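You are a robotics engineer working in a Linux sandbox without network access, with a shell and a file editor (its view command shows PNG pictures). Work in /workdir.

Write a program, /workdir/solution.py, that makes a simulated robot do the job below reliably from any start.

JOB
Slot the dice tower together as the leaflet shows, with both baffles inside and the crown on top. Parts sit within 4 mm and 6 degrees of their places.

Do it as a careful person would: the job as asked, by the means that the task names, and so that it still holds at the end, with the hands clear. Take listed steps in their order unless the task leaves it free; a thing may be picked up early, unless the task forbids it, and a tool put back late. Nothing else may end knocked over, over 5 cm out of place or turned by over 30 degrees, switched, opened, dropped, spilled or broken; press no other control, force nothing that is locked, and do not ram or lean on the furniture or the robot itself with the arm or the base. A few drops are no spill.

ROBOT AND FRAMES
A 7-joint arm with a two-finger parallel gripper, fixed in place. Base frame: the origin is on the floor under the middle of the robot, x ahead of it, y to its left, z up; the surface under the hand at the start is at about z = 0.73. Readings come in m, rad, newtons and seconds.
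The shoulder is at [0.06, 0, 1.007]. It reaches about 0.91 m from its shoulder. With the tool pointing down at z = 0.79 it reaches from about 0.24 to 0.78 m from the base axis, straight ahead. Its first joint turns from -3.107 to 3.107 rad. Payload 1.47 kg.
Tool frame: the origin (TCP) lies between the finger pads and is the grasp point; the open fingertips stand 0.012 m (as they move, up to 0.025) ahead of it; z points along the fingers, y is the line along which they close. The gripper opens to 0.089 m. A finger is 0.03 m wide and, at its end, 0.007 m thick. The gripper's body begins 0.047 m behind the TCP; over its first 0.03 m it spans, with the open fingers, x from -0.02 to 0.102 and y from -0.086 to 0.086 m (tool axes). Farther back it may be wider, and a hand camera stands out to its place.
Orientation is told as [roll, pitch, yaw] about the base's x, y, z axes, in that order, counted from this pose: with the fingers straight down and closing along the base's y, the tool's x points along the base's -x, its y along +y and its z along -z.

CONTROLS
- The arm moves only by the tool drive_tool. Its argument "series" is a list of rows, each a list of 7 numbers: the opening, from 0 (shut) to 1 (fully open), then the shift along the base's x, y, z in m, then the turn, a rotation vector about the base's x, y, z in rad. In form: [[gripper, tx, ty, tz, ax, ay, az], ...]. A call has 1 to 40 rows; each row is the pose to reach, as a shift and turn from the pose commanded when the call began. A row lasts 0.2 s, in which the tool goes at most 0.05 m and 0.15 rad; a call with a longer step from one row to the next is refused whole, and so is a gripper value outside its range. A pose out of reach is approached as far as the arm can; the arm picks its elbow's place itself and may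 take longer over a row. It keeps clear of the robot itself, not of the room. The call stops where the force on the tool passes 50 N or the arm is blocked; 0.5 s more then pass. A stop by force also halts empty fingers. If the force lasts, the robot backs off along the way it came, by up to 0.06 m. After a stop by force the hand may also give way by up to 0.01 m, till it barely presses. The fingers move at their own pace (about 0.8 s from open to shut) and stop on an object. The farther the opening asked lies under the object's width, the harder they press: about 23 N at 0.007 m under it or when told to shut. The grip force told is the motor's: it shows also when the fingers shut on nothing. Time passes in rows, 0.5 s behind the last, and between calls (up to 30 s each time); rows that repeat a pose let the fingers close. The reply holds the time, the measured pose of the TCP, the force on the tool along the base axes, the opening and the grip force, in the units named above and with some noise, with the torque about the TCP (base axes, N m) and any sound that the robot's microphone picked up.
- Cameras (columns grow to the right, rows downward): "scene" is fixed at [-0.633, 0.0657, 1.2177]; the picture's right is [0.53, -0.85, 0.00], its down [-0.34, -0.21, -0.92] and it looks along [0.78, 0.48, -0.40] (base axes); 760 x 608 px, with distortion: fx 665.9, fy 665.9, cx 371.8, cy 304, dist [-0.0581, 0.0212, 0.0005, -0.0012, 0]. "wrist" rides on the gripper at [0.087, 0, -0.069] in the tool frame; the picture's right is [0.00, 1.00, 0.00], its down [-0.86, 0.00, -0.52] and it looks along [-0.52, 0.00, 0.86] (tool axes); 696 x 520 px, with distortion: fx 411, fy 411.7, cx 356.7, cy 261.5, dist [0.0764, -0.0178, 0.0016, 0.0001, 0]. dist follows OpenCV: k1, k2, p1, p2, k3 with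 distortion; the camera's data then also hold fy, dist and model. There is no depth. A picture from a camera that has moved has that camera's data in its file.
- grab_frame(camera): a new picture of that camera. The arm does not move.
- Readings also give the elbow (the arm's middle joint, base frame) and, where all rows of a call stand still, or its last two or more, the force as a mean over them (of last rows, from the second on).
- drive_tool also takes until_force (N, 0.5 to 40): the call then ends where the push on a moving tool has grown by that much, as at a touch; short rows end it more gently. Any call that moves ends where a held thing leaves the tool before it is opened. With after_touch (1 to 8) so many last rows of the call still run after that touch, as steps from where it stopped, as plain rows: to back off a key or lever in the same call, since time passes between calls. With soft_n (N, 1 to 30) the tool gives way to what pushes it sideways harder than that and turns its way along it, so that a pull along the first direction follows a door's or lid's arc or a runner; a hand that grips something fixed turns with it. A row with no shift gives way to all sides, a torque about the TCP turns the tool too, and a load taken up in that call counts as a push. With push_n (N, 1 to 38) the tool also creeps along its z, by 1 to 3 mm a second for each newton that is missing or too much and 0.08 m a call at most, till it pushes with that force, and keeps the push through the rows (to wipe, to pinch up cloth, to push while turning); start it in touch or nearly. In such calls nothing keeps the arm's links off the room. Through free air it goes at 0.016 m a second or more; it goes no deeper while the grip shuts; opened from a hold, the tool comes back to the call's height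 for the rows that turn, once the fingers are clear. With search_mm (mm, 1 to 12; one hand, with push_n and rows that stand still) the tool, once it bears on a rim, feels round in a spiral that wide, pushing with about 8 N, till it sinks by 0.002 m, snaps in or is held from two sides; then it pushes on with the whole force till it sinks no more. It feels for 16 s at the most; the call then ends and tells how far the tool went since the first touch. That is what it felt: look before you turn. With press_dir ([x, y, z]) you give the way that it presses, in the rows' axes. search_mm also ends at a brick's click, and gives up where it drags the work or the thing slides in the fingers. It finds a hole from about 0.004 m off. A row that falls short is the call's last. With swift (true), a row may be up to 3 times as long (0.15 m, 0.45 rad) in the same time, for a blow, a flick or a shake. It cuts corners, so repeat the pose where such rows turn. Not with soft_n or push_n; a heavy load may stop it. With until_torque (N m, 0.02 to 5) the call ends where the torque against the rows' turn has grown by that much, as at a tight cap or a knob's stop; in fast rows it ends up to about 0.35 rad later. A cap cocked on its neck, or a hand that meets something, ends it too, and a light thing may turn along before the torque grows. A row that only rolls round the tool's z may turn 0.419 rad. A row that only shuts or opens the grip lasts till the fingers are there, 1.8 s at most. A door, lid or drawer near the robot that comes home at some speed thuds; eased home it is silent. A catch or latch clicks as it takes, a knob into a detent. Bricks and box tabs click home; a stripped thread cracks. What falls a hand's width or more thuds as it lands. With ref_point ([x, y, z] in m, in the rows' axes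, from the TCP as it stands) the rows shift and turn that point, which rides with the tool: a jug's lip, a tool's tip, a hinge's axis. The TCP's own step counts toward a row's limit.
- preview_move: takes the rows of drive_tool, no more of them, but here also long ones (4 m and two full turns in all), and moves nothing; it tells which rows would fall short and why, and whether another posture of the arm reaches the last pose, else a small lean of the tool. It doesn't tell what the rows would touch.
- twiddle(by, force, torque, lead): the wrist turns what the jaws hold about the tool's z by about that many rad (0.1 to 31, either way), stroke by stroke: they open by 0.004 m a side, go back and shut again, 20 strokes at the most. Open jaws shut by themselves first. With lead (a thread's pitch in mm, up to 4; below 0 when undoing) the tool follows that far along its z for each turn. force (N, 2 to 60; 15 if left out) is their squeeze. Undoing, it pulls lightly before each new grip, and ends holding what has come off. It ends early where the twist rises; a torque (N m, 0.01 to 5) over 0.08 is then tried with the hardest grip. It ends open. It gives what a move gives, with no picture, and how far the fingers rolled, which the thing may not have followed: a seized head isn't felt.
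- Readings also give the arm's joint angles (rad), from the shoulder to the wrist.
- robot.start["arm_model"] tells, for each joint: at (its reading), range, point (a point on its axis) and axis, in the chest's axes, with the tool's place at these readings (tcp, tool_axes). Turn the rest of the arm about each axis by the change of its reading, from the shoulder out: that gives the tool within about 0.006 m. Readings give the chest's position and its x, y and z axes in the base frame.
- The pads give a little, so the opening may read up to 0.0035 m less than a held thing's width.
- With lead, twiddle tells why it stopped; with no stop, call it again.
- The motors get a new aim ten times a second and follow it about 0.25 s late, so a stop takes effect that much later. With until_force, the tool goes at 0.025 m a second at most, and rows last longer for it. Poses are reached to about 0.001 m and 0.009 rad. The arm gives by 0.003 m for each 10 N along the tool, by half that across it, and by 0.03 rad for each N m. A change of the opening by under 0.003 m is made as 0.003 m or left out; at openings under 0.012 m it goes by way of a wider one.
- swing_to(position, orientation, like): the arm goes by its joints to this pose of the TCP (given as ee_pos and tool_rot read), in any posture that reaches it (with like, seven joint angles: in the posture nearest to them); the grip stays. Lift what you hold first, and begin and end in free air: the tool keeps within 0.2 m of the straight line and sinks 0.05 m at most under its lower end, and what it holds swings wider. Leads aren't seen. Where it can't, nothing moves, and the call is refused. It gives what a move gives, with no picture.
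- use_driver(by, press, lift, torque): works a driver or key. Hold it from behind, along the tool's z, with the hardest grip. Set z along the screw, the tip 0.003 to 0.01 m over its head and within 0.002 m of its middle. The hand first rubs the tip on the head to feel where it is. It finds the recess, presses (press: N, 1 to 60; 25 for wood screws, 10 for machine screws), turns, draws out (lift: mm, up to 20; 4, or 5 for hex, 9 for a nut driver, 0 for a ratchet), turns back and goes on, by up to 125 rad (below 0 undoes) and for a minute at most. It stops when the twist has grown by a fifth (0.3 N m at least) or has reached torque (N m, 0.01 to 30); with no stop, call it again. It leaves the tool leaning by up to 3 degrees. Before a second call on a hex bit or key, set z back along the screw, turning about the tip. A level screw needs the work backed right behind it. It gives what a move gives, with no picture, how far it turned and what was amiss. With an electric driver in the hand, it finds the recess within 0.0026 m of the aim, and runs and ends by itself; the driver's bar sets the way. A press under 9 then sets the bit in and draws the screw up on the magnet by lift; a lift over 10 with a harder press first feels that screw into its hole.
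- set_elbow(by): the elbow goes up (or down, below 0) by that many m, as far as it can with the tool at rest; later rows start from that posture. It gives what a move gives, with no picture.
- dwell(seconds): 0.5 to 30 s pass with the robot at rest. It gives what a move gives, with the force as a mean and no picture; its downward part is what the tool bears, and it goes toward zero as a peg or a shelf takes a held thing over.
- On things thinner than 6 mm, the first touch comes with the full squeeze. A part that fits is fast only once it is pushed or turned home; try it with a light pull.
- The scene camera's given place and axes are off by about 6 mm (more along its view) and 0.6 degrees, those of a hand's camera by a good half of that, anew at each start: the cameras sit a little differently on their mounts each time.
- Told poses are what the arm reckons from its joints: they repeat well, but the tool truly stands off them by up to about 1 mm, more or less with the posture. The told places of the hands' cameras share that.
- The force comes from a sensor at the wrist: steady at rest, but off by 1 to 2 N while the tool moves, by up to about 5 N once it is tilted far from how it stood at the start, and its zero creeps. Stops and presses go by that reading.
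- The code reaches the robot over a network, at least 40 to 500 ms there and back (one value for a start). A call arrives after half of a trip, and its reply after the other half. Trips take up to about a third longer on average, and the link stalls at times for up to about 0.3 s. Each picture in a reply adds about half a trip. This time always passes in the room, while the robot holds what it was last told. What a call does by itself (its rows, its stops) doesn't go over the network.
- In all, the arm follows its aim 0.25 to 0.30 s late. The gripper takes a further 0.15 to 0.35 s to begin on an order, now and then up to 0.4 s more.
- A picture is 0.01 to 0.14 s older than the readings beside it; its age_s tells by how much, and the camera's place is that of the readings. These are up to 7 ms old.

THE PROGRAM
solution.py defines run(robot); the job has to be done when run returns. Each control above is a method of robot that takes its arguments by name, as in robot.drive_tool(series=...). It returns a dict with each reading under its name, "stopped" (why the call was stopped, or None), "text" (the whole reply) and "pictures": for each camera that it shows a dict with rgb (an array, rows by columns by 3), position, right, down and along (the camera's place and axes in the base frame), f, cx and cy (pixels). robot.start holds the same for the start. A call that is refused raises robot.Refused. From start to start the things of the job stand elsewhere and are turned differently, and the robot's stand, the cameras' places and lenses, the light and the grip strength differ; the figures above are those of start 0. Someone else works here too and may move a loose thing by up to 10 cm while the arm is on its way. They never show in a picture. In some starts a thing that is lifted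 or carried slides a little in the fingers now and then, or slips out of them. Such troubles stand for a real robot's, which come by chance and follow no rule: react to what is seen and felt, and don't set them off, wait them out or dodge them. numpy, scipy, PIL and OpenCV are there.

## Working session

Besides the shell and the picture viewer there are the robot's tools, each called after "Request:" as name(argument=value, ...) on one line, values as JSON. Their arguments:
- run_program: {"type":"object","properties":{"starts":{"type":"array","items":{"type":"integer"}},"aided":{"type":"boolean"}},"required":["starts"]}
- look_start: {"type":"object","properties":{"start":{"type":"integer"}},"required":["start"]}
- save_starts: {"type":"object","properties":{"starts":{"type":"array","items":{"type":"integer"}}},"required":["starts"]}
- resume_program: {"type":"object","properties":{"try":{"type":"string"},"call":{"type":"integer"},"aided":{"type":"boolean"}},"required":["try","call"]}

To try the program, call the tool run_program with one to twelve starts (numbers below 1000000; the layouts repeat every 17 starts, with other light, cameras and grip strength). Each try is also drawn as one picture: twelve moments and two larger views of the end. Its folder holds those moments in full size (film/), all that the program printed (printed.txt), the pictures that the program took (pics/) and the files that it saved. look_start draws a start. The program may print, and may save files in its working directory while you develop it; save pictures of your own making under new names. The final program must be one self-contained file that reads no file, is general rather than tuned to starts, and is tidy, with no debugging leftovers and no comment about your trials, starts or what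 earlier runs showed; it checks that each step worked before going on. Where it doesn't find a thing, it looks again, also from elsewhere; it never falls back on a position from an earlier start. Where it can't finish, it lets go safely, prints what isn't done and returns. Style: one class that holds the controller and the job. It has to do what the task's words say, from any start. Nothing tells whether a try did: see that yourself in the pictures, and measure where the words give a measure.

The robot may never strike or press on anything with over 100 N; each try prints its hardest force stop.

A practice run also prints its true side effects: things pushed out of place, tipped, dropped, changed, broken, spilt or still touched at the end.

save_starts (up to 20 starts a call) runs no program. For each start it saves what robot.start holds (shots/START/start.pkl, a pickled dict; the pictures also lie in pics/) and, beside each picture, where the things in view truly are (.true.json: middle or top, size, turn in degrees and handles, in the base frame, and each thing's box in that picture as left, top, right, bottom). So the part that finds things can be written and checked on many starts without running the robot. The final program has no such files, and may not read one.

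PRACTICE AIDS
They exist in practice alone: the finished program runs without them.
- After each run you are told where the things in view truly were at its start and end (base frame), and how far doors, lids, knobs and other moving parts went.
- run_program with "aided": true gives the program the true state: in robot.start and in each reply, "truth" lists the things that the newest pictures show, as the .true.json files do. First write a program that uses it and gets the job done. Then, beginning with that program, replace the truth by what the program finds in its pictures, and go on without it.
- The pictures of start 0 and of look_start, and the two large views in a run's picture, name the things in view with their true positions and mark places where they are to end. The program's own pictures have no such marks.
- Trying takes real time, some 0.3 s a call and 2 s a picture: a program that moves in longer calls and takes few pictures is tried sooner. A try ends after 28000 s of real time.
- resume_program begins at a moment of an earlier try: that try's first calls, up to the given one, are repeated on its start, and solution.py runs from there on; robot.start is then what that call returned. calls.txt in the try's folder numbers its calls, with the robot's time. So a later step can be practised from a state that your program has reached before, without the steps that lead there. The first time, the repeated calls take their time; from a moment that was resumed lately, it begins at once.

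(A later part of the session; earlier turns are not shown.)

```bash
cd /workdir/dev; cat src/b_vision.py
```

```text
# ---------------------------------------------------------------- vision

def make_view(picture):
    """A picture with its lens and its camera's pose as the robot tells it."""
    told = pose(*np.multiply(picture["position"], 1e3))
    left, _, right = np.linalg.svd(np.array([picture[axis] for axis in ("right", "down", "along")]).T)
    told[:3, :3] = left @ right
    rgb = np.ascontiguousarray(picture["rgb"][..., :3], np.uint8)
    lens = np.array([[picture["f"], 0, picture["cx"]], [0, picture.get("fy", picture["f"]), picture["cy"]],
                     [0, 0, 1]])
    return SimpleNamespace(rgb=rgb, tones=cv2.GaussianBlur(16 * np.sqrt(rgb, dtype=np.float32), None, 0.6),
                           lens=lens, dist=np.array(picture.get("dist", np.zeros(5)), float),
                           told=told, T=told, tool=None, riders=[])


def project(view, points):
    """The points' pixels, far off the picture for those that the camera doesn't face."""
    local = carry(inv(view.T), points)
    depth = np.maximum(local[..., 2], 1e-3)
    x, y = local[..., 0] / depth, local[..., 1] / depth
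    k1, k2, p1, p2, k3 = view.dist
    r2 = np.minimum(x * x + y * y, 2.0)
    gain = 1 + r2 * (k1 + r2 * (k2 + r2 * k3))
    bent = np.stack([x * gain + 2 * p1 * x * y + p2 * (r2 + 2 * x * x),
                     y * gain + 2 * p2 * x * y + p1 * (r2 + 2 * y * y)], -1)
    return np.where(r2[..., None] < 2.0, bent * np.diag(view.lens)[:2] + view.lens[:2, 2], -1e4)


def sights(view, pixels):
    """Unit rays through the pixels, in the camera's frame."""
    flat = cv2.undistortPoints(np.asarray(pixels, float).reshape(-1, 1, 2), view.lens, view.dist)
    rays = np.c_[flat.reshape(-1, 2), np.ones(len(flat))]
    return rays / norm(rays, axis=1, keepdims=True)


def visible(view, points, others=(), border=5):
    """Which points show in the picture, behind neither the hand nor any of the (shape, pose) pairs."""
    pixels = project(view, points)
    seen = (pixels > border).all(1) & (pixels < np.array(view.rgb.shape[1::-1]) - border).all(1)
    eye = view.T[:3, 3]
    points = points + 0.4 * (eye - points) / norm(eye - points, axis=1, keepdims=True)
    for form, T in [*others, *view.riders]:
        to_local = inv(T)
        starts, end = carry(to_local, points[seen]), carry(to_local, eye)
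        seen[seen] = ~np.any([pierced(solid, starts, end) for solid in form.solids], axis=0)
    return seen


def sample(image, pixels):
    pixels = pixels.astype(np.float32)
    return cv2.remap(image, pixels[..., 0], pixels[..., 1], cv2.INTER_LINEAR,
                     borderMode=cv2.BORDER_REPLICATE)


def chroma(rgb):
    """Red over green, and green over blue, whatever the brightness."""
    red, green, blue = np.moveaxis(rgb.astype(np.float32), -1, 0)
    return (red - green) / (red + green + 8), (green - blue) / (green + blue + 8)


def edge_profiles(view, points, tangents, frame, span):
    """Edge strength across each model edge, in half pixels, and how steps of the frame shift the edge."""
    pixels = project(view, points)
    along = project(view, points + 0.1 * tangents) - pixels
    along /= norm(along, axis=1, keepdims=True) + 1e-12
    across = along[:, ::-1] * [-1, 1]
    line = pixels[:, None] + np.arange(-span - 0.5, span + 0.6, 0.5)[:, None] * across[:, None]
    tones = sum(sample(view.tones, line + shift * along[:, None]) for shift in (-2, -1, 0, 1, 2)) / 5
    strength = norm(tones[:, 2:] - tones[:, :-2], axis=2)
    moved = [project(view, carry(frame @ nudge(0.01 * step) @ inv(frame), points)) for step in np.eye(6)]
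    return strength, np.stack([((m - pixels) * across).sum(1) * 100 for m in moved], 1)


def nearest_edges(strength, expected, span):
    """Where each profile has its best peak near the expected offset, and whether it has one."""
    offsets = np.arange(1, strength.shape[1] - 1) / 2 - span
    before, middle, after = strength[:, :-2], strength[:, 1:-1], strength[:, 2:]
    peaks = (middle >= before) & (middle > after) & (middle > 2.0)
    merit = peaks * np.sqrt(middle) * np.exp(-0.5 * ((offsets - expected[:, None]) / 1.2) ** 2)
    best = np.arange(len(merit)), merit.argmax(1)
    bend = np.minimum(before[best] - 2 * middle[best] + after[best], -1e-6)
    return offsets[best[1]] + 0.25 * (before[best] - after[best]) / bend, middle[best] * (merit[best] > 0.05)


def search_step(strength, slopes, spread, span):
    """The step, within about twice the spread, that lays most model edges on picture edges."""
    random = np.random.default_rng(0)
    keep = random.permutation(len(slopes))[:500]
    merit, slopes = strength[keep] / (strength[keep] + 8), slopes[keep]
    merit[:, [0, -1]] = merit.mean()
    best = np.zeros((1, 6))
    for scale in (1.0, 0.4, 0.15, 0.06):
        steps = np.vstack([best, best[random.integers(len(best), size=2500)]
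                           + random.normal(size=(2500, 6)) * spread * scale])
        columns = np.rint(2 * (steps @ slopes.T + span)).astype(int).clip(0, merit.shape[1] - 1)
        scores = merit[np.arange(len(merit)), columns].mean(1)
        scores -= 0.002 * ((steps / (spread + 1e-9)) ** 2).sum(1)
        best = steps[np.argsort(-scores)[:12]]
    return best[0]


def fit(parts, frame, views, spread, others=(), rounds=3):
    """Moves the (shape, pose) parts as one until their edges lie on those of the pictures.

    The spread tells how far they may be off, along and about the frame's axes. Returns the motion,
    the share of visible edge points that found an edge, and the number of visible points.
    """
    spread = np.array(spread, float)
    motion, total, share, count = np.eye(4), np.zeros(6), 0.0, 0
    for round_ in range(rounds):
        placed = [(form, motion @ T) for form, T in parts]
        points = np.vstack([carry(T, form.points) for form, T in placed])
        tangents = np.vstack([form.tangents @ T[:3, :3].T for form, T in placed])
        span = 40 if round_ == 0 else 6
        data = []
        for view in views:
            rays = points - view.T[:3, 3]
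            seen = visible(view, points, [*placed, *others])
            seen &= norm(np.cross(rays, tangents), axis=1) > 0.1 * norm(rays, axis=1)
            if seen.any():
                data.append(edge_profiles(view, points[seen], tangents[seen], motion @ frame, span))
        count = sum(len(slopes) for _, slopes in data)
        if count < 12:
            return SimpleNamespace(motion=np.eye(4), share=0.0, count=count)
        strength, slopes = (np.vstack(column) for column in zip(*data))
        step = search_step(strength, slopes, spread, span) if round_ == 0 else np.zeros(6)
        stiffness = np.diag(2.0 / (spread + 1e-4) ** 2)
        for _ in range(6):
            found, height = nearest_edges(strength, slopes @ step, span)
            weight = height / (height + 6) / (1 + ((found - slopes @ step) / 0.6) ** 2) ** 2
            step = np.linalg.solve(slopes.T * weight @ slopes + stiffness,
                                   slopes.T * weight @ found - stiffness @ total)
        share = np.mean((np.abs(found - slopes @ step) < 0.8) & (height > 3))
        total += step
        motion = motion @ frame @ nudge(step) @ inv(frame)
    return SimpleNamespace(motion=motion, share=share, count=count)


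def hand_eye(views):
    """The camera's true pose in its told frame, from features that several views share."""
    sift, features, pairs = cv2.SIFT_create(2500, contrastThreshold=0.01), [], []
    for view in views:
        keys, marks = sift.detectAndCompute(cv2.cvtColor(view.rgb, cv2.COLOR_RGB2GRAY), None)
        features.append((sights(view, np.array([key.pt for key in keys]) - 0.25), marks))
    for i, j in itertools.combinations(range(len(views)), 2):
        matches = cv2.BFMatcher().knnMatch(features[i][1], features[j][1], k=2)
        good = [(a.queryIdx, a.trainIdx) for a, b in matches if a.distance < 0.75 * b.distance]
        if len(good) >= 8 and apart(views[i].told, views[j].told)[0] > 30:
            first, second = np.array(good).T
            pairs.append([views[i].told, views[j].told, features[i][0][first], features[j][0][second]])

    def meeting(step, told_a, told_b, rays_a, rays_b):
        A, B = told_a @ nudge(step), told_b @ nudge(step)
        a, b, baseline = rays_a @ A[:3, :3].T, rays_b @ B[:3, :3].T, B[:3, 3] - A[:3, 3]
        normal = np.cross(a, b)
        size = norm(normal, axis=1)
        far_a, far_b = ((np.cross(baseline, ray) * normal).sum(1) / size ** 2 for ray in (b, a))
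        miss = normal @ baseline / size / (np.abs(far_a) + np.abs(far_b)) * 2 * views[0].lens[0, 0]
        return miss, A[2, 3] + far_a * a[:, 2]

    def misses(step):
        return np.concatenate([meeting(step, *pair)[0] for pair in pairs] + [step / [9, 9, 9, 1, 1, 1]])

    step = np.zeros(6)
    for limit in (25, 6, 2.5):
        for pair in pairs:
            miss, height = meeting(step, *pair)
            keep = (np.abs(miss) < limit) & (np.abs(height - TABLE - 100) < 140)
            pair[2:] = pair[2][keep], pair[3][keep]
        step = least_squares(misses, step, loss="soft_l1", f_scale=0.5).x
    return nudge(step)


def top_view(views, centre, reach, cell, paint, others=()):
    """The mean of paint(rgb) over the views, on a level grid about the centre; 0 where none sees."""
    axis = np.arange(-reach, reach + 1, cell)
    grid = np.stack([*np.meshgrid(axis, axis), np.zeros((len(axis),) * 2)], -1) + centre
    total, count = 0.0, 1e-3
    for view in views:
        seen = visible(view, grid.reshape(-1, 3), others).reshape(grid.shape[:2])
        colours = sample(cv2.GaussianBlur(view.rgb, None, 1.5), project(view, grid))
        total, count = total + paint(colours) * seen, count + seen
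    return (total / count).astype(np.float32), grid


def distinct(scored, count):
    """The best of the (score, pose) pairs that differ from one another."""
    chosen = []
    for score, T in sorted(scored, key=lambda pair: -pair[0]):
        if all(np.hypot(*apart(T, other)) > 15 for _, other in chosen):
            chosen.append((score, T))
    return chosen[:count]


def best_places(image, grid, pattern, size, yaws, count):
    """Level poses at which pattern(x, y) best matches the top view, the best first."""
    cell = grid[0, 1, 0] - grid[0, 0, 0]
    x, y = np.meshgrid(*[np.arange(-(size // cell), size // cell + 1) * cell] * 2)
    places = []
    for yaw in yaws:
        c, s = np.cos(np.radians(yaw)), np.sin(np.radians(yaw))
        stamp = pattern(c * x + s * y, c * y - s * x).astype(np.float32)
        scores = cv2.filter2D(image, -1, stamp / np.abs(stamp).sum(), borderType=cv2.BORDER_CONSTANT)
        at = np.unravel_index(scores.argmax(), scores.shape)
        places.append((float(scores[at]), pose(*grid[at], yaw)))
    return distinct(places, count)


def greenness(rgb):
    red, yellow = chroma(rgb)
    return np.clip((yellow - red - 0.07) / 0.04, -1, 1) * (np.abs(red + yellow) < 0.3) * (rgb.max(-1) > 20)


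def rectangle(x, y, half_x, half_y):
    return (np.abs(x) < half_x) & (np.abs(y) < half_y)


def contrast(plus, minus):
    return plus / plus.sum() - minus / minus.sum()


def board_pattern(x, y):
    felt = rectangle(x, y, 300, 180) & ~rectangle(np.abs(x) - 215, y + 30, 60, 125)
    return contrast(felt, rectangle(x, y, 330, 210) & ~felt)


def base_pattern(x, y):
    wood = rectangle(x, y, 112, 56) & ~rectangle(x - 53, y, 51, 48)
    return contrast(wood, rectangle(x, y, 128, 72) & ~wood)


def crown_pattern(x, y):
    wood = rectangle(x, y, 53, 50) & ~rectangle(x, y, 45, 42)
    return contrast(wood, rectangle(x, y, 68, 65) & ~rectangle(x, y, 58, 55) | rectangle(x, y, 36, 33))



def likeness(rgb, colour, rack):
    """From -1 to 1: how well the pixels match a colour, which is given as it differs from the racks'."""
    red, yellow, dimmest, brightest = colour
    off = np.subtract(chroma(rgb), np.add(chroma(rack), [red, yellow]).reshape(2, 1, 1))
    light = rgb.sum(-1) / rack.sum()
    match = 3 - 2 * np.hypot(*off) / (0.035 + 0.3 * np.hypot(red, yellow))
    return np.min([match, 12 * (light - dimmest), 12 * (brightest - light)], axis=0).clip(-1, 1)


def silhouette(view, things):
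    """The pixels that the (shape, pose) pairs cover."""
    mask = np.zeros(view.rgb.shape[:2], np.uint8)
    for form, T in things:
        for solid in form.solids:
            pixels = project(view, carry(T, skin([bounds(solid)], 30)))
            pixels = pixels[pixels[:, 0] > -1e4]
            if len(pixels):
                cv2.fillConvexPoly(mask, cv2.convexHull(pixels.round().astype(np.int32)), 1)
    return mask > 0


def likely_poses(form, views, masks, board, count):
    """Poses on and about the board, at any tilt, in which the shape fills out what the masks show.

    A mask is positive where a view shows the thing, negative where it doesn't, and 0 where it can't tell.
    """
    low, cell, size = np.array([-440.0, -320.0, -12.0]), 4.0, np.array([220, 160, 68])
    cells = np.moveaxis(np.indices(size), 0, -1).reshape(size[0], -1, 3) * cell + low
    total, weight = 0.0, 1.0
    for view, mask in zip(views, masks):
        value = sample(np.pad(mask.astype(np.float32), 1), project(view, carry(board, cells)) + 1)
        total, weight = total + value, weight + np.abs(value)
    volume = np.pad((total / weight).reshape(size), 1, constant_values=-1)
    middle = form.hull.mean(0)
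    body = filling(form, 120) - middle
    rim = (filling(form, 600) - middle) * np.where(np.ptp(form.hull, axis=0) > 10, 1.25, 1)
    points = np.vstack([body, rim[~inside(form.solids, rim + middle)][:80]])

    def remoteness(centres):
        return norm((np.abs(centres[..., :2]) - [280, 160]).clip(0), axis=-1) / 400

    def merit(centres, turns):
        at = (points @ turns.as_matrix().transpose(0, 2, 1) + centres[:, None] - low) / cell + 1
        values = volume[tuple(np.moveaxis(np.rint(at).clip(0, size + 1).astype(int), -1, 0))]
        return values[:, :len(body)].mean(1) - 0.5 * values[:, len(body):].mean(1) - remoteness(centres)

    random = np.random.default_rng(0)
    odds = (total / weight - remoteness(cells)).clip(0.01).ravel() ** 5
    centres = cells.reshape(-1, 3)[random.choice(len(odds), 3000, p=odds / odds.sum())]
    angles = random.uniform(0, 360, centres.shape)
    turns = Rotation.from_euler("ZYX", angles - angles % [1, 90, 90], degrees=True)
    flips = Rotation.from_rotvec([[0, 0, 0], [180, 0, 0], [0, 180, 0], [0, 0, 180], [0, 0, 90]], degrees=True)
    merits = merit(centres, turns)
    for keep, rounds, scale in ((1500, 15, 14), (500, 30, 7), (150, 60, 3), (80, 80, 1.2)):
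        best = np.argsort(-merits)[:keep]
        centres, turns, merits = centres[best], turns[best], merits[best]
        for _ in range(rounds):
            steps = random.normal(0, scale, (keep, 6)) * (random.random((keep, 6)) < 0.6)
            moved = centres + steps[:, :3]
            turned = (turns * flips[random.choice(5, keep, p=[0.84, 0.04, 0.04, 0.04, 0.04])]
                      * Rotation.from_rotvec(steps[:, 3:], degrees=True))
            new = merit(moved, turned)
            better = new > merits
            centres[better], turns[better], merits[better] = moved[better], turned[better], new[better]
    poses = [board @ nudge(np.r_[centre, turn.as_rotvec(degrees=True)]) @ pose(*-middle)
             for centre, turn in zip(centres, turns)]
    return distinct(zip(merits, poses), count)
```

```bash
cd /workdir/dev; cat src/c_arm.py; sed -n 1,330p src/d_job.py
```

```text
# ---------------------------------------------------------------- the arm's reach and ways

def told_tool(reply):
    T = pose(*np.multiply(reply["ee_pos"], 1e3))
    T[:3, :3] = Rotation.from_euler("xyz", reply["tool_rot"]).as_matrix() @ DOWN
    return T


def pointing_down(T):
    """The tool pose whose fingers run along the pose's -z, with the camera on its -x side."""
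    return T @ pose(pitch=180)


def wrist_of(tools):
    """The middle of the wrist, from the shoulder."""
    return tools[..., :3, 3] - 246.8 * tools[..., :3, 2] - SHOULDER


def reach_margin(tools):
    """How far the tool poses are from a stretched arm, a folded arm, the last joint's stops and the post."""
    axis, wrist = tools[..., :3, 2], wrist_of(tools)
    along = (wrist * axis).sum(-1)
    outward = wrist - along[..., None] * axis
    twist = np.degrees(np.arctan2((tools[..., :3, 1] * outward).sum(-1), (tools[..., :3, 0] * outward).sum(-1)))
    return np.min([648.8 - np.hypot(along, norm(outward, axis=-1) - 76),
                   norm(wrist[..., :2], axis=-1) - 215, 4 * (172 - np.abs(twist)),
                   4 * (130 - np.degrees(np.arctan2(wrist[..., 1], wrist[..., 0])))], axis=0)


def coordinates(tool):
    """Place, heading and lean of the tool; a straight line between two never overturns the wrist."""
    lean = np.cross(-UP, tool[:3, 2])
    lean *= np.degrees(np.arccos(np.clip(-tool[2, 2], -1, 1))) / (norm(lean) + 1e-12)
    camera = heading(Rotation.from_rotvec(-lean, degrees=True).apply(tool[:3, 0]))
    outward = heading(wrist_of(tool))
    return np.r_[tool[:3, 3], outward + wrap(camera - outward), lean[:2]]


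def tools_at(places):
    """The inverse of coordinates, for many."""
    zero = np.zeros(len(places))
    turn = Rotation.from_rotvec(np.c_[places[:, 4:], zero], degrees=True) * Rotation.from_rotvec(
        np.c_[zero, zero, places[:, 3] - 180], degrees=True)
    tools = np.tile(np.eye(4), (len(places), 1, 1))
    tools[:, :3, :3], tools[:, :3, 3] = turn.as_matrix() @ DOWN, places[:, :3]
    return tools


def between(a, b, shift, turn, eased=False):
    """Tool poses from coordinates a (left out) to b, in steps of at most shift and turn."""
    steps = max(norm(b[:3] - a[:3]) / shift, (abs(b[3] - a[3]) + norm(b[4:] - a[4:])) / turn)
    count = int(steps * 1.5 + 2 if eased else steps + 1)
    share = np.arange(1, count + 1) / count
    return tools_at(a + np.outer(share * share * (3 - 2 * share) if eased else share, b - a))


def box_distance(points, box):
    excess = np.maximum(box[0] - points, points - box[1])
    return norm(excess.clip(0), axis=-1) + excess.max(-1).clip(None, 0)


def clearance(tools, points, obstacles, limit=40.0):
    """For each tool pose, how near the points that ride with it come to the table or the obstacles."""
    world = (points @ tools[:, :3, :3].transpose(0, 2, 1) + tools[:, None, :3, 3]).astype(np.float32)
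    nearest = np.minimum(world[..., 2].min(1) - TABLE, limit)
    for form, T in obstacles:
        hull = carry(T, np.array(list(itertools.product(*form.hull.T))))
        near = ((world > hull.min(0) - limit) & (world < hull.max(0) + limit)).all(-1)
        if near.any():
            local = carry(inv(T), world[near])
            distance = np.min([box_distance(local, box) for box in form.boxes], axis=0)
            np.minimum.at(nearest, np.nonzero(near)[0], distance)
    return nearest


def find_way(start, goal, points, obstacles, margin, seed=0):
    """Corners of a short way that stays in reach and keeps the margin, or None."""
    random = np.random.default_rng(seed)
    ends = np.array([coordinates(start), coordinates(goal)])
    end_tools = np.array([start, goal])
    end_room = clearance(end_tools, points, obstacles) - 1.5
    least_reach = min(8.0, reach_margin(end_tools).min() - 2)
    nodes = list(ends)
    for end, tool in zip(ends, end_tools):
        for way in (UP, -tool[:3, 2]):
            nodes += [end + np.r_[way * distance, 0, 0, 0] for distance in (25, 60, 110, 170, 240)]
        for _ in range(40):
            nodes.append(end + np.r_[random.normal(0, 70, 2), random.uniform(0, 50), 0, 0, 0])
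    for _ in range(200):
        along, turned = np.clip(random.uniform(-0.2, 1.2, 2), 0, 1)
        node = ends[0] + (ends[1] - ends[0]) * np.repeat([along, turned], 3)
        nodes.append(node + np.r_[random.normal(0, 60, 2), random.uniform(0, 220), 0, 0, 0])
    nodes = np.array(nodes)

    def free(tools):
        from_ends = norm(tools[:, None, :3, 3] - ends[:, :3], axis=2)
        needed = np.minimum(margin, (end_room + 0.2 * (from_ends - 25).clip(0)).min(1))
        return (reach_margin(tools) > least_reach) & (clearance(tools, points, obstacles) > needed)

    if free(between(*ends, 10, 4)).all():
        return ends
    nodes = np.vstack([ends, nodes[2:][free(tools_at(nodes[2:]))]])
    cost = norm((nodes[:, None] - nodes) * [1, 1, 1, 1.5, 3, 3], axis=2) + 40
    checked = set()
    for _ in range(400):
        previous = dijkstra(cost, indices=1, return_predecessors=True)[1]
        route = [0]
        while route[-1] > 1 or len(route) == 1:
            route.append(previous[route[-1]])
        if route[-1] < 0:
            return None
        for i, j in zip(route, route[1:]):
            if (i, j) not in checked and not free(between(nodes[i], nodes[j], 10, 4)).all():
                cost[i, j] = cost[j, i] = 0
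                break
            checked.add((i, j))
        else:
            return nodes[route]
    return None



# ---------------------------------------------------------------- the job

class Setback(Exception):
    """A step didn't work; the job looks at how things stand and goes on from there."""


class DiceTower:
    def __init__(self, robot):
        self.robot = robot
        self.reply = robot.start
        self.commanded, self.opening = self.tool, 89.0
        self.held, self.grip = None, None
        self.mount = inv(self.tool) @ make_view(robot.start["pictures"]["wrist"]).told
        self.mount_error, self.scene_error = np.eye(4), np.eye(4)
        self.rack_colour, self.tower, self.setbacks = None, None, 0
        self.post = (shape(block(-28, 28, -28, 28, 0, 900)), pose(*POST, TABLE))
        self.unknown = [(shape(block(-1500, 1500, -1500, 1500, 0, 270)), pose(z=TABLE)), self.post]
        self.leaflet = shape(block(-330, 330, 220, 450, 0, 130), block(-330, 330, 260, 450, 0, 260))
        self.board = self.thing("board", "board", board_shape(), None)
        self.base = self.thing("base", "base", base_shape(), WALNUT, spans=(0, 65, 0), lift=50)
        top, wall, baffle = GROOVE_Z + WALL_HEIGHT, wall_shape(), baffle_shape()
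        walls = [self.thing(f"{name} side wall", "wall", wall, BIRCH, spans=(90, 6, 0), lift=30,
                            home=pose(215 * side, 80, WALL_HEIGHT), stages=(62, 26, 0))
                 for name, side in (("first", -1), ("second", 1))]
        baffles = [self.thing(f"{name} baffle", "baffle", baffle, YELLOW, spans=(0, 6, 42), lift=30,
                              home=pose(215 * side, -102, 42, 90), stages=(78, 54, 0),
                              seat=pose(TOWER_X + SLOT_ENDS[side][0], 0, GROOVE_Z + SLOT_ENDS[side][1],
                                        pitch=side * (90 - SLOPE)) @ pose(z=24, yaw=90))
                   for name, side in (("upper", -1), ("lower", 1))]
        panels = [self.thing(f"{name} end panel", "panel", panel_shape(height), colour, spans=(71.2, 6, 0), lift=30,
                             home=pose(215 * side, 10, height, 90), stages=(height + 12, height - 50, 44, 0),
                             seat=pose(TOWER_X + 35 * side, 0, top, 90))
                  for name, colour, side, height in (("blue", BLUE, -1, 187), ("red", RED, 1, 135))]
        self.crown = self.thing("crown", "crown", crown_shape(), WALNUT, spans=(6, 6, 0), lift=45,
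                                stages=(34, 20, 4.5), seat=pose(TOWER_X, 0, top - 12))
        self.walls, self.plates = walls, walls + baffles + panels
        self.parts = self.plates + [self.crown]

    @staticmethod
    def thing(name, kind, form, colour, **more):
        """A thing at the pose T. Its spans are its widths between the fingers along its axes; its home is in
        the board's frame, its seat in the base's, and its stages are heights over the seat on the way in."""
        return SimpleNamespace(name=name, kind=kind, shape=form, colour=colour, T=None, placed=False, **more)

    @property
    def tool(self):
        return told_tool(self.reply)

    @property
    def width(self):
        return self.reply["width"] * 1e3

    @property
    def placed(self):
        return [part for part in self.parts if part.placed]

    def known(self, *without):
        return [t for t in (self.board, self.base, *self.parts) if t.T is not None and t not in (self.held, *without)]

    def scenery(self, *without):
        """Shape and pose of everything that is known to stand about."""
        if self.board.T is None:
            return self.unknown
        return [(t.shape, t.T) for t in self.known(*without)] + [(self.leaflet, self.board.T), self.post]

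    def outline(self):
        """Points on the hand and on what it holds, in the tool's frame."""
        points = hand_points(round(self.width))
        return points if self.held is None else np.vstack([points, carry(self.grip, skin(self.held.shape.boxes, 11))])

    # ---- moving

    def rows(self, tools):
        now = self.commanded
        turns = Rotation.from_matrix(tools[:, :3, :3] @ now[:3, :3].T).as_rotvec()
        return np.c_[np.full(len(tools), self.opening / 89), (tools[:, :3, 3] - now[:3, 3]) / 1e3, turns].tolist()

    def drive(self, tools, **limits):
        """Runs through the tool poses; tells whether it came to the last."""
        for part in np.array_split(tools, -(-len(tools) // 40)):
            self.reply = self.robot.drive_tool(series=self.rows(part), **limits)
            distance, angle = apart(self.tool, part[-1])
            arrived = not self.reply["stopped"] and distance < 6 and angle < 2.5
            # The commanded pose is only known by reckoning, so it is kept drawn toward the measured one.
            trust = arrived * (0.6 if distance < 2 else 1)
            self.commanded = self.tool @ nudge(step_of(inv(self.tool) @ part[-1]) * trust)
            self.check_load()
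            if not arrived:
                return False
        return True

    def check_load(self):
        if self.held is not None and self.reply["stopped"]:
            self.reply = self.robot.dwell(seconds=1.0)
        if self.held is not None and abs(self.width - self.span(self.held, inv(self.grip))) > 3.8:
            lost, self.held = self.held, None
            lost.T = None
            raise Setback(f"the {lost.name} slipped out of the fingers")

    def glide(self, goal, speed=60.0, **limits):
        """A straight move at about that many mm a second."""
        tools = between(coordinates(self.tool), coordinates(goal), speed / 5, 4, eased=not limits)
        return self.drive(np.array([*tools, goal]), **limits)

    def travel(self, goal):
        """Goes to the tool pose by a way that keeps the hand and its load clear of everything."""
        for attempt, margin in enumerate((22, 16, 12, 8)):
            way = find_way(self.tool, goal, self.outline(), self.scenery(), margin, attempt + 4 * self.setbacks)
            if way is None:
                continue
            shift, turn = (45, 8) if self.held is None else (30, 6)
            tools = np.vstack([between(a, b, shift, turn, eased=True) for a, b in zip(way, way[1:])])
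            if not self.drive(np.array([*tools, goal])):
                raise Setback("the arm was held up on its way")
            return
        raise Setback("the arm found no way to a pose")

    def swing_elbow(self, out):
        """Goes to free air, and there swings the elbow out past the post or upright."""
        facing = np.clip(coordinates(self.tool)[3], 0, 170)
        self.travel(tools_at(np.array([[*(SHOULDER + [40, 560, 90]), facing, 0, 0]]))[0])
        like = [0.7, 0.5, 1.2, 1.2, -0.5, 1.7] if out else [1.5, 0.3, 0.0, 1.3, 0.0, 1.6]
        self.reply = self.robot.swing_to(position=list(self.reply["ee_pos"]), orientation=list(self.reply["tool_rot"]),
                                         like=[*like, self.reply["joint angles"][6]])
        self.commanded = self.tool
        self.check_load()

    def place_elbow(self, tools):
        """Has the elbow out if the tool poses lie behind the post, and upright if they don't."""
        behind = max(heading(wrist_of(tool)) for tool in tools) > 103
        joints = self.reply["joint angles"]
        swung = joints[1] * np.sin(joints[2])
        if not ((joints[1] > 0 and swung > 0.35) if behind else abs(swung) < 0.25):
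            self.swing_elbow(behind)

    def set_opening(self, opening):
        self.opening = opening
        self.drive(np.array([self.commanded] * 3))

    # ---- looking

    def snap(self):
        view = make_view(self.robot.grab_frame(camera="wrist")["pictures"]["wrist"])
        view.T, view.tool = view.told @ self.mount_error, view.told @ inv(self.mount)
        view.riders = [(shape(*finger_solids(self.width)), view.tool)]
        if self.held is not None:
            view.riders.append((self.held.shape, view.tool @ self.grip))
        return view

    def overview(self):
        view = make_view(self.robot.grab_frame(camera="scene")["pictures"]["scene"])
        view.T = self.scene_error @ view.told
        view.riders = [(shape(*hand_solids(self.width)), self.tool)]
        return view

    def look(self, point, distance, bearing, elevation):
        """A picture of the point from about that side; bearing 0 is the robot's side."""
        toward = heading(SHOULDER - point) + bearing
        now, choices = coordinates(self.tool), []
        for aside, higher, farther in itertools.product((0, -15, 15, -35, 35, -70, 70), (0, 10, 22), (0, 50, 110, 180)):
            sight = pose(*point, toward + aside, -min(elevation + higher, 89)) @ pose(distance + farther, pitch=-90)
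            for roll in range(0, 360, 15):
                tool = sight @ pose(yaw=roll) @ inv(self.mount)
                place = coordinates(tool)
                cost = norm(place[4:]) + 0.08 * abs(place[3] - now[3]) + abs(aside) + 1.5 * higher + farther / 4
                if reach_margin(tool) > 30 and norm(place[4:]) < 50 and heading(wrist_of(tool)) < 108:
                    choices.append((cost, tool))
        outline, scenery = self.outline(), self.scenery()
        for _, tool in sorted(choices, key=lambda choice: choice[0]):
            if clearance(tool[None], outline, scenery)[0] > 28:
                if self.held is None and heading(wrist_of(tool)) > 103:
                    self.place_elbow([tool])
                self.travel(tool)
                return self.snap()
        raise Setback("there is no place to look from")

    def refit(self, things, views, spread, frame=None, least=0.5):
        """Fits the things, as one, to the views; they keep their poses unless they are seen well."""
        result = fit([(t.shape, t.T) for t in things], things[0].T if frame is None else frame, views, spread,
                     self.scenery(*things))
        result.good = result.share > least and result.count > 40
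        if result.good:
            for t in things:
                t.T = result.motion @ t.T
        return result

    def survey(self):
        """Looks over the board, calibrates the cameras there and finds everything that is on it."""
        if self.held is None:
            self.set_opening(89)
        centre = self.rough_board() if self.board.T is None else self.board.T[:3, 3]
        outward = heading(centre - SHOULDER) - 90
        # Each survey looks from other places than the one before.
        wider, turned = (1, 1.5, 0.7, 1.9)[self.setbacks % 4], (0, -15, 15)[self.setbacks % 3]
        views = [self.look(carry(pose(*centre, outward), np.array([x, y, 0]) * wider), distance, bearing + turned, rise)
                 for x, y, distance, bearing, rise in ((110, 0, 400, 100, 72), (0, 0, 530, 0, 85),
                                                       (-50, -40, 420, 45, 58), (50, 40, 440, -45, 58),
                                                       (-110, 0, 400, -100, 72))]
        self.calibrate(views)
        if self.board.T is None:
            self.find_board(views, centre, outward)
        loose = [thing for thing in (self.base, self.crown) if not thing.placed and thing is not self.held]
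        for thing in loose:
            self.locate(thing, views)
        views += [self.look(centre if thing.T is None else thing.T[:3, 3], 290, bearing + turned, 55)
                  for thing, bearing in ((self.base, -60), (self.crown, 180), (self.base, 60))]
        self.calibrate(views)
        self.refit([self.board], views, (2, 2, 2, 0.05, 0.05, 0.4), least=0.35)
        for thing in loose + [plate for plate in self.plates if not plate.placed and plate is not self.held]:
            if not self.locate(thing, views) and not self.search(thing, views):
                raise Setback(f"the {thing.name} wasn't found")
        things = [(t.shape, t.T) for t in self.known()]
        result = fit(things, self.board.T @ pose(z=60), [self.overview()], (12, 12, 12, 0.6, 0.6, 0.6), [self.post])
        self.scene_error = inv(result.motion) @ self.scene_error

    def calibrate(self, views):
        if self.held is None:
            self.mount_error = hand_eye(views)
        for view in views:
            view.T = view.told @ self.mount_error

    def rough_board(self):
        """The middle of the green felt, from both cameras."""
        views = [self.overview(), self.snap()]
        image, grid = top_view(views, np.r_[SHOULDER[:2], FELT], 1000, 10, lambda rgb: greenness(rgb).clip(0))
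        return best_places(image, grid, lambda x, y: rectangle(x, y, 300, 180), 360, range(0, 180, 15), 1)[0][1][:3, 3]

    def find_board(self, views, centre, outward):
        image, grid = top_view(views, centre, 520, 5, greenness)
        self.board.T = best_places(image, grid, board_pattern, 400, outward + np.arange(-88, 90, 2), 1)[0][1]
        self.refit([self.board], views, (6, 6, 1, 0.05, 0.05, 1.5), least=0.2)
        for plate in self.plates:
            plate.T = self.board.T @ plate.home
        if not self.refit([self.board, *self.plates], views, (2, 2, 1, 0.05, 0.05, 0.4), least=0.42).good:
            self.board.T = None
            raise Setback("the board wasn't found")
        racks = carry(self.board.T, np.array([[[x, y, 16] for x in (-175, 175) for y in range(-140, 60, 10)]]))
        colours = np.vstack([sample(view.rgb, project(view, racks))[0][visible(view, racks[0], self.scenery())]
                             for view in views])
        self.rack_colour = np.median(colours, axis=0)

    def brownness(self, rgb):
        red = chroma(rgb)[0] - chroma(self.rack_colour)[0]
        return np.clip((red - 0.02) / 0.05, -1, 1) * (red < 0.3)

    def best_guess(self, thing, guesses, views, spread, least):
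        """Gives the thing the guessed pose that fits the views best; tells whether any fits."""
        riders = self.placed if thing is self.base else []
        others, results = self.scenery(thing, *riders), [(least, None)]
        for guess in guesses:
            for _ in range(2):
                group = [(thing.shape, guess)] + [(part.shape, guess @ part.seat) for part in riders]
                result = fit(group, guess @ pose(*thing.shape.hull.mean(0)), views, spread, others)
                guess = result.motion @ guess
            results.append((result.share * min(result.count / 200, 1), guess))
        thing.T = max(results, key=lambda result: result[0])[1]
        for part in riders:
            part.T = None if thing.T is None else thing.T @ part.seat
        return thing.T is not None

    def locate(self, thing, views):
        """Finds a plate where it was last seen, and the base or the crown wherever it stands upright."""
        guesses = [] if thing.T is None else [thing.T]
        if thing.kind not in ("base", "crown"):
            return self.best_guess(thing, guesses, views, (1, 2, 1, 1, 0.4, 0.5), 0.5)
        pattern, level, turns, spread = ((base_pattern, 30, 360, (4, 4, 0.5, 0.05, 0.05, 2.5)) if thing is self.base
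                                         else (crown_pattern, 20, 90, (3, 3, 3, 4, 4, 3)))
        others = self.scenery(thing, *self.placed) if thing is self.base else self.scenery(thing)
        image, grid = top_view(views, self.board.T[:3, 3] + UP * level, 420, 3, self.brownness, others)
        guesses += [T @ pose(z=-level, yaw=turn) for score, T in best_places(image, grid, pattern, 150, range(0, turns, 4), 3)
                    for turn in ((0,) if thing is self.base else (0, 90)) if score > 0.25]
        return (self.best_guess(thing, guesses, views, spread, 0.55)
                or self.best_guess(thing, guesses, views, (5, 5, 6, 5, 5, 3), 0.48))

    def search(self, thing, views):
        """Finds a thing by its colour, however it has fallen, and measures it from close by."""
        things, masks = [t for t in self.known(thing) if t is not self.board], []
        for view in views:
            mask = likeness(cv2.GaussianBlur(view.rgb, None, 1.2), thing.colour, self.rack_colour)
            mask[silhouette(view, [(t.shape, t.T) for t in things] + view.riders) & (mask < 0)] = 0
            mask[silhouette(view, [(t.shape, t.T) for t in things if t.colour == thing.colour])] = 0
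            masks.append(mask)
        guesses = [T for _, T in likely_poses(thing.shape, views, masks, self.board.T, 10)]
        return self.best_guess(thing, guesses, views, (3, 3, 3, 3, 3, 3), 0.4) and self.examine(thing, views)

    def examine(self, thing, views=()):
        """Measures a thing that lies or leans somewhere, and which way round it is."""
        middle = thing.shape.hull.mean(0)
        views = [*views, *(self.look(carry(thing.T, middle), 250, bearing, 60) for bearing in (-70, 70))]
        turns = [pose(), pose(pitch=180), pose(roll=180), pose(yaw=90 if thing is self.crown else 180)]
        guesses = [thing.T @ pose(*middle) @ turn @ pose(*-middle) for turn in turns]
        return self.best_guess(thing, guesses, views, (2, 2, 2, 2, 2, 2), 0.5)

    def inspect_tower(self):
        """Measures the base and what stands in it; a part that isn't in its place is to be set anew."""
        placed = self.placed
        point = carry(self.base.T, np.array([TOWER_X, 0, 135] if placed else [-25, 0, 30]))
        side = np.sign(self.reply["joint angles"][6]) or 1
        views = [self.look(point, 290 if placed else 270, side * bearing, 48) for bearing in (40, 120)]
        if not self.refit([self.base], views, (3, 3, 0.7, 0.1, 0.1, 1.5), least=0.45).good:
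            raise Setback("the base isn't where it was")
        for part in placed:
            part.T = self.base.T @ part.seat
        for part in placed:
            seen = self.refit([part], views, (1.5, 3, 4, 1.2, 0.7, 0.7), least=0.4)
            shift = self.offset(part)[:3]
            astray = abs(shift[2]) > 3.5 or norm(shift) > (3.5 if part is self.crown else 12)
            if part.kind == placed[-1].kind and (astray or seen.share < 0.3 and seen.count > 80):
                part.placed = False
                raise Setback(f"the {part.name} isn't in its place")
        steps = [step_of(inv(self.base.T) @ wall.T @ inv(wall.seat)) for wall in self.walls if wall.placed]
        self.tower = self.base.T @ nudge(np.mean(steps, axis=0)) if len(steps) == 2 else self.base.T

    def offset(self, part):
        """Shift and turn of a placed part from its seat."""
        return step_of(inv(self.base.T @ part.seat) @ part.T)

    # ---- choosing grips and places

    @staticmethod
    def span(thing, grasp):
        return thing.spans[np.abs(grasp[:3, 1]).argmax()]

    def gape(self, thing, grasp):
        span = self.span(thing, grasp)
        return 16 if span == 6 else min(89, round(span * 1.3))

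    @staticmethod
```

```bash
cd /workdir/dev; sed -n 330,700p src/d_job.py
```

```text
    @staticmethod
    def grips(thing):
        """Ways to hold the thing for setting it: (cost, the tool's pose in the thing's frame)."""
        if thing.kind == "base":
            return [(abs(lean), pointing_down(pose(-58, 0, 52, turn, lean)))
                    for turn in (0, 180) for lean in (0, 12, -12, 24, -24)]
        if thing.kind == "crown":
            return [(abs(lean), pointing_down(pose(yaw=side) @ pose(0, 49 if side % 180 else 46, 0, turn)
                                              @ pose(-lean / 3, 0, 9 + abs(lean) / 4, 0, lean) @ pose(z=26)))
                    for side in (0, 90, 180, 270) for turn in (0, 180) for lean in (0, 10, -10, 25, -25, 45, -45)]
        if thing.kind == "baffle":
            return [(0, pointing_down(pose(0, 0, 3, turn))) for turn in (0, 180)]
        return [(max(lean, -2 * lean) + 24 - depth, pointing_down(pose(0, 0, 0.2 * abs(lean) - depth, turn, lean)))
                for turn in (0, 180) for lean in (0, 8, 16, 24, 32, -8, -20, -32) for depth in (24, 16, 8)]

    def makeshift_grips(self, thing):
        """Ways to get hold of a fallen part: the crown from below, a plate across its edges or at any edge."""
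        middle = pose(*thing.shape.hull.mean(0))
        if thing is self.crown:
            return [(cost, middle @ pose(pitch=180) @ inv(middle) @ grasp) for cost, grasp in self.grips(thing)]
        half_x, _, half_z = np.ptp(thing.shape.hull, axis=0) / 2
        baffle, grips = thing.kind == "baffle", []
        tip = fingertip(thing.spans[2 if baffle else 0])
        for face, turn, lean, along, deeper in itertools.product(
                (90, -90), (0, 180), (0, 15, -15, 30, -30, 45, -45), (0, 15, -15, -30) if baffle else (0, -15, -30, 15), (0, 8)):
            corner = 15 * np.sin(np.radians(abs(lean)))
            at = middle @ (pose(along, roll=face) if baffle else pose(z=along, roll=face) @ pose(yaw=90))
            grips.append((abs(lean) + abs(along) / 2 - deeper,
                          pointing_down(at @ pose(z=corner - 2.6 - deeper, yaw=turn, pitch=lean) @ pose(z=tip))))
        for side, turn, lean in itertools.product((90, 180, 270), (0, 180), (0, 25, -25, 50, -50)):
            edge = half_z if side == 180 else min(half_x, 45 if thing.kind != "panel" else 35.6)
            grips.append((abs(lean) / 2, pointing_down(middle @ pose(pitch=side) @ pose(z=edge - 3, yaw=turn, pitch=lean))))
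        return grips

    def rests(self, part):
        """Where a fallen part can be laid for a better grip: the crown on its side, a plate on the tower."""
        middle = pose(*-part.shape.hull.mean(0))
        if part is self.crown:
            return [self.board.T @ pose(215 * rack, -30, 16 + (52 if side else 49), yaw, roll=roll) @ pose(yaw=side) @ middle
                    for rack in (1, -1) for yaw in (0, 90, 180, 270) for roll in (90, -90) for side in (0, 90)]
        yaws, ahead = ((90, 270), 22) if part.kind == "baffle" else ((0, 20, 40, 140, 160, 180, 200, 220, 320, 340), 18)
        return [self.tower @ pose(TOWER_X, 0, GROOVE_Z + WALL_HEIGHT + 3, yaw, roll=roll) @ pose(z=ahead) @ middle
                for yaw in yaws for roll in (90, -90)]

    @staticmethod
    def ease(tools, opening, obstacles):
        """The lesser of the room about the hand and the reach to spare, up to 25; the fingertips need less."""
        tools, points = np.array(tools), hand_points(round(opening))
        reach, tips = reach_margin(tools).min(), points[:, 2] > fingertip(opening) - 14
        return reach if reach < 0 else min(25, reach, clearance(tools, points[~tips], obstacles, 25).min(),
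                                           6 * clearance(tools, points[tips], obstacles, 5).min())

    def way_out(self, thing, T):
        """The straight move that frees the thing from what it stands in or lies under, with least rubbing."""
        body, others = carry(T, filling(thing.shape, 300)), self.scenery(thing)
        ways = [T[:3, 2], UP] + [side * T[:3, axis] + rise * UP for rise in (1, 0.2) for axis in (2, 0) for side in (1, -1)]
        lengths, choices = np.arange(5.0, 240, 5), []
        for way in (way / norm(way) for way in ways if way[2] > 0.1):
            moves = np.array([pose(*way * length) for length in lengths])
            free = (lengths >= thing.lift) & (clearance(moves, body, others) > 8)
            last = free.argmax() if free.any() else len(free) - 1
            swept = (body + moves[:last + 1, None, :3, 3]).reshape(-1, 3)
            rubbing = sum(inside(form.solids, carry(inv(P), swept)).sum() for form, P in others)
            choices.append((rubbing + lengths[last] / 5 + 4 * len(choices), moves[last]))
            if rubbing == 0 and way[2] > 0.9:
                break
        return min(choices, key=lambda choice: choice[0])[1]

    def choose_grip(self, thing, T, grips, routes, fitted=()):
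        """The plan that is easiest for taking the thing at T and bringing it along a route, if there is one."""
        here, there = self.scenery(thing), self.scenery(thing, *fitted)
        out, plans = np.eye(4) if thing.placed else self.way_out(thing, T), []
        for cost, grasp in grips:
            gape = self.gape(thing, grasp)
            taking = self.ease([T @ grasp @ pose(z=-back) for back in (0, 25, 60)] + [out @ T @ grasp], gape, here)
            for route in routes if taking > 3 else ():
                setting = self.ease([goal @ grasp for goal in route], gape, there)
                if setting > 3:
                    plans.append(SimpleNamespace(cost=cost + 250 / taking + 250 / setting, grasp=grasp, out=out,
                                                 route=route))
        return min(plans, key=lambda plan: plan.cost, default=None)

    def plan_setting(self, part, T):
        """A plan for setting the part in the tower. Only a wall can go in with a makeshift grip."""
        wall = part.kind == "wall"
        turns = (0,) if wall else (0, 180)
        routes = [[self.tower @ part.seat @ pose(z=up, yaw=turn) for up in part.stages] for turn in turns]
        plan = self.choose_grip(part, T, self.grips(part), routes, () if wall else (self.base, *self.placed))
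        return plan or (self.choose_grip(part, T, self.makeshift_grips(part), routes) if wall else None)

    def building_ease(self, T):
        """How easily the hand gets at the baffles' slots and the tower's top with the base there."""
        racked = [(part.shape, part.T) for part in self.plates if part.kind == "panel" and not part.placed]
        racked.append((self.leaflet, self.board.T))
        eases = []
        for part in self.parts:
            if not part.placed and part.kind != "wall":
                grasps = [grasp for cost, grasp in self.grips(part) if cost in (0, 16)]
                stages = (0, 40, 80) if part.kind == "baffle" else (part.stages[0] + 10,)
                ways = [np.array([T @ part.seat @ pose(z=up) @ grasp for up in stages]) for grasp in grasps]
                tools = max(ways, key=lambda way: reach_margin(way).min())
                eases.append(self.ease(tools, 18, racked) if part.kind == "baffle" else reach_margin(tools).min())
        return min(eases)

    def choose_site(self):
        """A free place near the base at which the tower can be built."""
        racks = shape(*self.board.shape.solids[1:])
        obstacles = [(racks if form is self.board.shape else form, pose(z=50) @ T) for form, T in self.scenery(self.base)]
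        footprint, sites = skin([[(-112, -56, 10), (112, 56, 34)]]), []
        for x, y, turn, skew in itertools.product(range(-30, 31, 15), range(-110, 71, 15), (0, 180), (0, -14, 14)):
            T = self.board.T @ pose(x, y, 0, turn + skew)
            room = clearance((pose(z=50) @ T)[None], footprint, obstacles)[0]
            if room > 10:
                distance, angle = apart(self.base.T, T)
                crown = norm((T @ self.crown.seat)[:2, 3] - self.crown.T[:2, 3])
                merit = min(self.building_ease(T), 20) + min(room, 20) / 3 + min(crown, 160) / 15
                sites.append((merit - distance / 25 - angle / 30, T))
        if not sites:
            raise Setback("there is no room for the base")
        return max(sites, key=lambda site: site[0])[1]

    # ---- taking and setting

    def approach(self, thing, grasp):
        """Brings the open fingers to a little before the grasp, and measures the thing from there."""
        self.set_opening(self.gape(thing, grasp))
        self.travel(thing.T @ grasp @ pose(z=-65))
        spread = (2, 2, 1, 1.5, 1.5, 1.5) if thing is self.crown else (1, 1.5, 0.5, 0.5, 0.1, 0.7)
        seen = self.refit([thing], [self.snap()], spread, least=0.4)
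        if not seen.good and seen.count > 40:
            raise Setback(f"the {thing.name} isn't where it was")
        self.glide(thing.T @ grasp @ pose(z=-58))

    def seize(self, thing, grasp):
        self.glide(thing.T @ grasp, 25, until_force=5)
        if apart(self.tool, thing.T @ grasp)[0] < 3:
            self.set_opening(0)
        if self.opening > 0 or abs(self.width - self.span(thing, grasp)) > 3.8:
            raise Setback(f"the fingers didn't get the {thing.name}")
        self.held, self.grip = thing, inv(grasp)

    def take(self, thing, plan):
        """Lifts the thing; if it stood upright and slides far in the fingers, grips it afresh."""
        self.place_elbow([thing.T @ plan.grasp] + [goal @ plan.grasp for goal in plan.route])
        self.approach(thing, plan.grasp)
        racked = thing in self.plates and abs((thing.T - self.board.T @ thing.home)[2, 3]) < 3
        for attempt in range(4):
            self.seize(thing, plan.grasp)
            self.glide(plan.out @ self.tool, 30)
            self.measure_load(self.snap())
            slide, tilt = apart(plan.grasp, inv(self.grip))
            firm = slide < (12 if thing.kind in ("wall", "panel") else 6) and tilt < 3
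            if firm or attempt == 3 or thing.T[2, 2] < 0.99:
                return
            if racked and (inv(thing.T) @ self.tool @ self.grip)[2, 3] > 15:
                thing.T, racked = thing.T @ pose(y=8, z=16), False
                self.glide(thing.T @ pose(z=8) @ inv(self.grip), 20)
            self.set_down(thing.T)

    def measure_load(self, view):
        """Measures how the held thing sits in the fingers; it may have slid between them."""
        load, frame = self.held, view.tool @ pose(z=12)
        view.riders, overview, scenery = view.riders[:1], self.overview(), self.scenery()
        results = []
        for slide in range(-5, 36, 5):
            T = view.tool @ self.grip @ pose(z=-slide)
            result = fit([(load.shape, T)], frame, [view, overview], (2.5, 0.5, 3, 1.5, 2, 0.5), scenery)
            T = result.motion @ T
            results.append((result.share - 0.001 * apart(T, view.tool @ self.grip)[0], T))
        share, T = max(results, key=lambda result: result[0])
        if share > 0.35:
            T = fit([(load.shape, T)], frame, [view], (0.7, 0.4, 0.7, 0.4, 0.4, 0.4), scenery).motion @ T
            self.grip = inv(view.tool) @ T
        view.riders.append((load.shape, view.tool @ self.grip))

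    def set_down(self, T):
        self.glide(pose(z=5) @ T @ inv(self.grip), 25, until_force=8)
        self.glide(pose(z=-0.5) @ T @ inv(self.grip), 8, until_force=8)
        self.let_go()

    def let_go(self):
        thing, self.held = self.held, None
        thing.T = self.tool @ self.grip
        self.set_opening(self.gape(thing, inv(self.grip)))

    def back_off(self):
        """Draws the open fingers off what they held: along that thing if they point about along it."""
        axis = self.grip[:3, 2]
        self.glide(self.tool @ pose(*65 * (axis if axis[2] < -0.8 else -UP)), 40)

    def shift(self, thing, plan):
        """Carries the thing to where the plan's route ends and leaves it there."""
        self.take(thing, plan)
        try:
            self.travel(plan.route[0] @ inv(self.grip))
        except Setback:
            self.put_back()
            raise
        self.measure_load(self.snap())
        self.set_down(plan.route[-1])
        self.back_off()

    def site_base(self):
        """Moves the base to where the tower can be built, unless it stands at such a place."""
        if self.building_ease(self.base.T) > 12 and self.base.T[2, 2] > 0.9998:
            return
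        site = self.choose_site()
        plan = self.choose_grip(self.base, self.base.T, self.grips(self.base), [[pose(z=50) @ site, site]])
        if plan is None:
            raise Setback("the base can't be taken")
        self.shift(self.base, plan)

    def retrieve(self, part):
        """Lays a fallen part where it can be gripped for setting."""
        routes = [[pose(z=35) @ T, T] for T in self.rests(part) if self.plan_setting(part, T)]
        plan = self.choose_grip(part, part.T, self.makeshift_grips(part), routes)
        if plan is None:
            raise Setback(f"the {part.name} can't be taken where it lies")
        self.shift(part, plan)
        if not self.examine(part):
            raise Setback(f"the {part.name} didn't stay where it was laid")

    def align(self, part):
        """Measures the held part and the tower in one picture; tells whether the tower is where it was."""
        view = self.snap()
        self.measure_load(view)
        standing = [self.base] if part.kind == "wall" else self.placed
        seen = self.refit(standing, [view], (1.2, 1.2, 0.6, 0.1, 0.1, 0.4), self.tower @ part.seat, 0.38)
        if seen.good:
            self.tower = seen.motion @ self.tower
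        return seen.share > 0.3 or seen.count < 60

    def insert(self, part):
        """Slides the held part home, stage by stage; where it catches, tries a little to the side."""
        def aim(stage, aside=(0, 0)):
            return self.tower @ pose(outward) @ part.seat @ pose(*aside, stage) @ inv(self.grip)

        for stage, following in zip(part.stages, part.stages[1:]):
            # A panel keeps a little away from the baffles' ends while it passes them.
            outward = 2 * np.sign(part.seat[0, 3] - TOWER_X) * (part.kind == "panel" and stage == part.stages[1])
            for aside in ((0, 0), (0, 0), (1.3, 0), (-1.3, 0), (0, 1.2), (0, -1.2), (2.6, 0), (-2.6, 0)):
                if not self.align(part) and stage == part.stages[0]:
                    raise Setback("the tower isn't where it was")
                self.glide(aim(stage, aside), 20)
                self.glide(aim(max(following, stage - 30), aside), 6, until_force=7)
                if apart(self.tool, aim(max(following, stage - 30), aside))[0] < 3:
                    self.glide(aim(following), 15, until_force=7)
                if apart(self.tool, aim(following))[0] < 3:
                    break
                self.glide(aim(stage, aside), 20)
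            else:
                self.glide(aim(part.stages[0] + 8), 25, until_force=10)
                raise Setback(f"the {part.name} doesn't go in")

    def fetch(self, part):
        """Takes the part with a grip in which it can be set."""
        if part.kind == "wall":
            taken = [np.sign(wall.seat[1, 3]) for wall in self.walls if wall.placed]
            far = np.sign((self.base.T[:3, 3] - SHOULDER) @ self.base.T[:3, 1])
            part.seat = pose(TOWER_X, WALL_Y * (-taken[0] if taken else far), GROOVE_Z + WALL_HEIGHT)
        # Of two like parts, the one nearer to where it goes in is taken.
        entry = self.tower @ part.seat @ pose(z=200)
        twin = min((p for p in self.parts if p.shape is part.shape and not p.placed), key=lambda p: apart(p.T, entry)[0])
        part.T, twin.T = twin.T, part.T
        plan = self.plan_setting(part, part.T)
        if plan is None and part.kind != "wall":
            self.retrieve(part)
            plan = self.plan_setting(part, part.T)
        if plan is None:
            raise Setback(f"the {part.name} can't be taken and set within reach")
        part.seat = inv(self.tower) @ plan.route[-1] @ pose(z=-part.stages[-1])
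        self.take(part, plan)

    def set_part(self, part):
        if self.held is part:
            self.place_elbow([self.tower @ part.seat @ pose(z=part.stages[0]) @ inv(self.grip)])
        else:
            self.fetch(part)
        self.travel(self.tower @ part.seat @ pose(z=part.stages[0] + 8) @ inv(self.grip))
        self.insert(part)
        self.let_go()
        part.placed = True
        self.back_off()

    def straighten(self, wall):
        """Pinches a leaning wall at its top and stands it upright."""
        seat = self.base.T @ wall.seat
        plan = self.choose_grip(wall, wall.T, self.grips(wall), [[seat]])
        if plan is not None:
            self.place_elbow([seat @ plan.grasp])
            self.approach(wall, plan.grasp)
            self.seize(wall, plan.grasp)
            self.glide(seat @ pose(y=-0.3 * np.sign(wall.seat[1, 3])) @ plan.grasp, 8, until_force=7)
            self.let_go()
            self.back_off()

    def put_back(self):
        """Leaves what the hand holds where it was taken."""
        if self.held is not None:
            with contextlib.suppress(Setback):
                self.travel(pose(z=25) @ self.held.T @ inv(self.grip))
        if self.held is not None:
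            self.set_down(self.held.T)
            self.back_off()

    def regroup(self):
        """After a setback, frees the hand and brings the arm into the open."""
        if self.held is not next((part for part in self.parts if not part.placed), None):
            self.put_back()
        if self.held is None:
            self.set_opening(min(self.width + 10, 89))
            if self.ease([self.tool @ pose(z=-50)], self.width, self.scenery()) > 3:
                self.glide(self.tool @ pose(z=-50), 40)
        self.swing_elbow(False)

    def assemble(self):
        self.survey()
        if not self.placed and self.held is None:
            self.site_base()
        for part in self.parts:
            if not part.placed:
                self.inspect_tower()
                leaning = [wall for wall in self.walls if wall.placed and abs(self.offset(wall)[1]) > 3]
                if leaning and self.held is None:
                    for wall in leaning:
                        self.straighten(wall)
                    self.inspect_tower()
                self.set_part(part)
        self.inspect_tower()

    def report(self):
        missing = [part.name for part in self.parts if not part.placed]
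        if missing:
            print("Not done. Not set:", ", ".join(missing))
            return
        for part in self.parts:
            middle = pose(*part.shape.hull.mean(0))
            distance, angle = apart(self.base.T @ part.seat @ middle, part.T @ middle)
            if distance > 4 or angle > 6:
                missing.append(f"the {part.name} is {distance:.0f} mm and {angle:.0f} degrees off its place")
        print("Not done: " + "; ".join(missing) if missing else "The dice tower is complete.")

    def build(self):
        for self.setbacks in range(MOST_SETBACKS):
            try:
                if self.setbacks:
                    self.regroup()
                self.assemble()
                break
            except (Setback, self.robot.Refused) as setback:
                print("Setback:", setback)
        else:
            with contextlib.suppress(Setback, self.robot.Refused):
                self.put_back()
                self.regroup()
        self.report()


def run(robot):
    DiceTower(robot).build()
```

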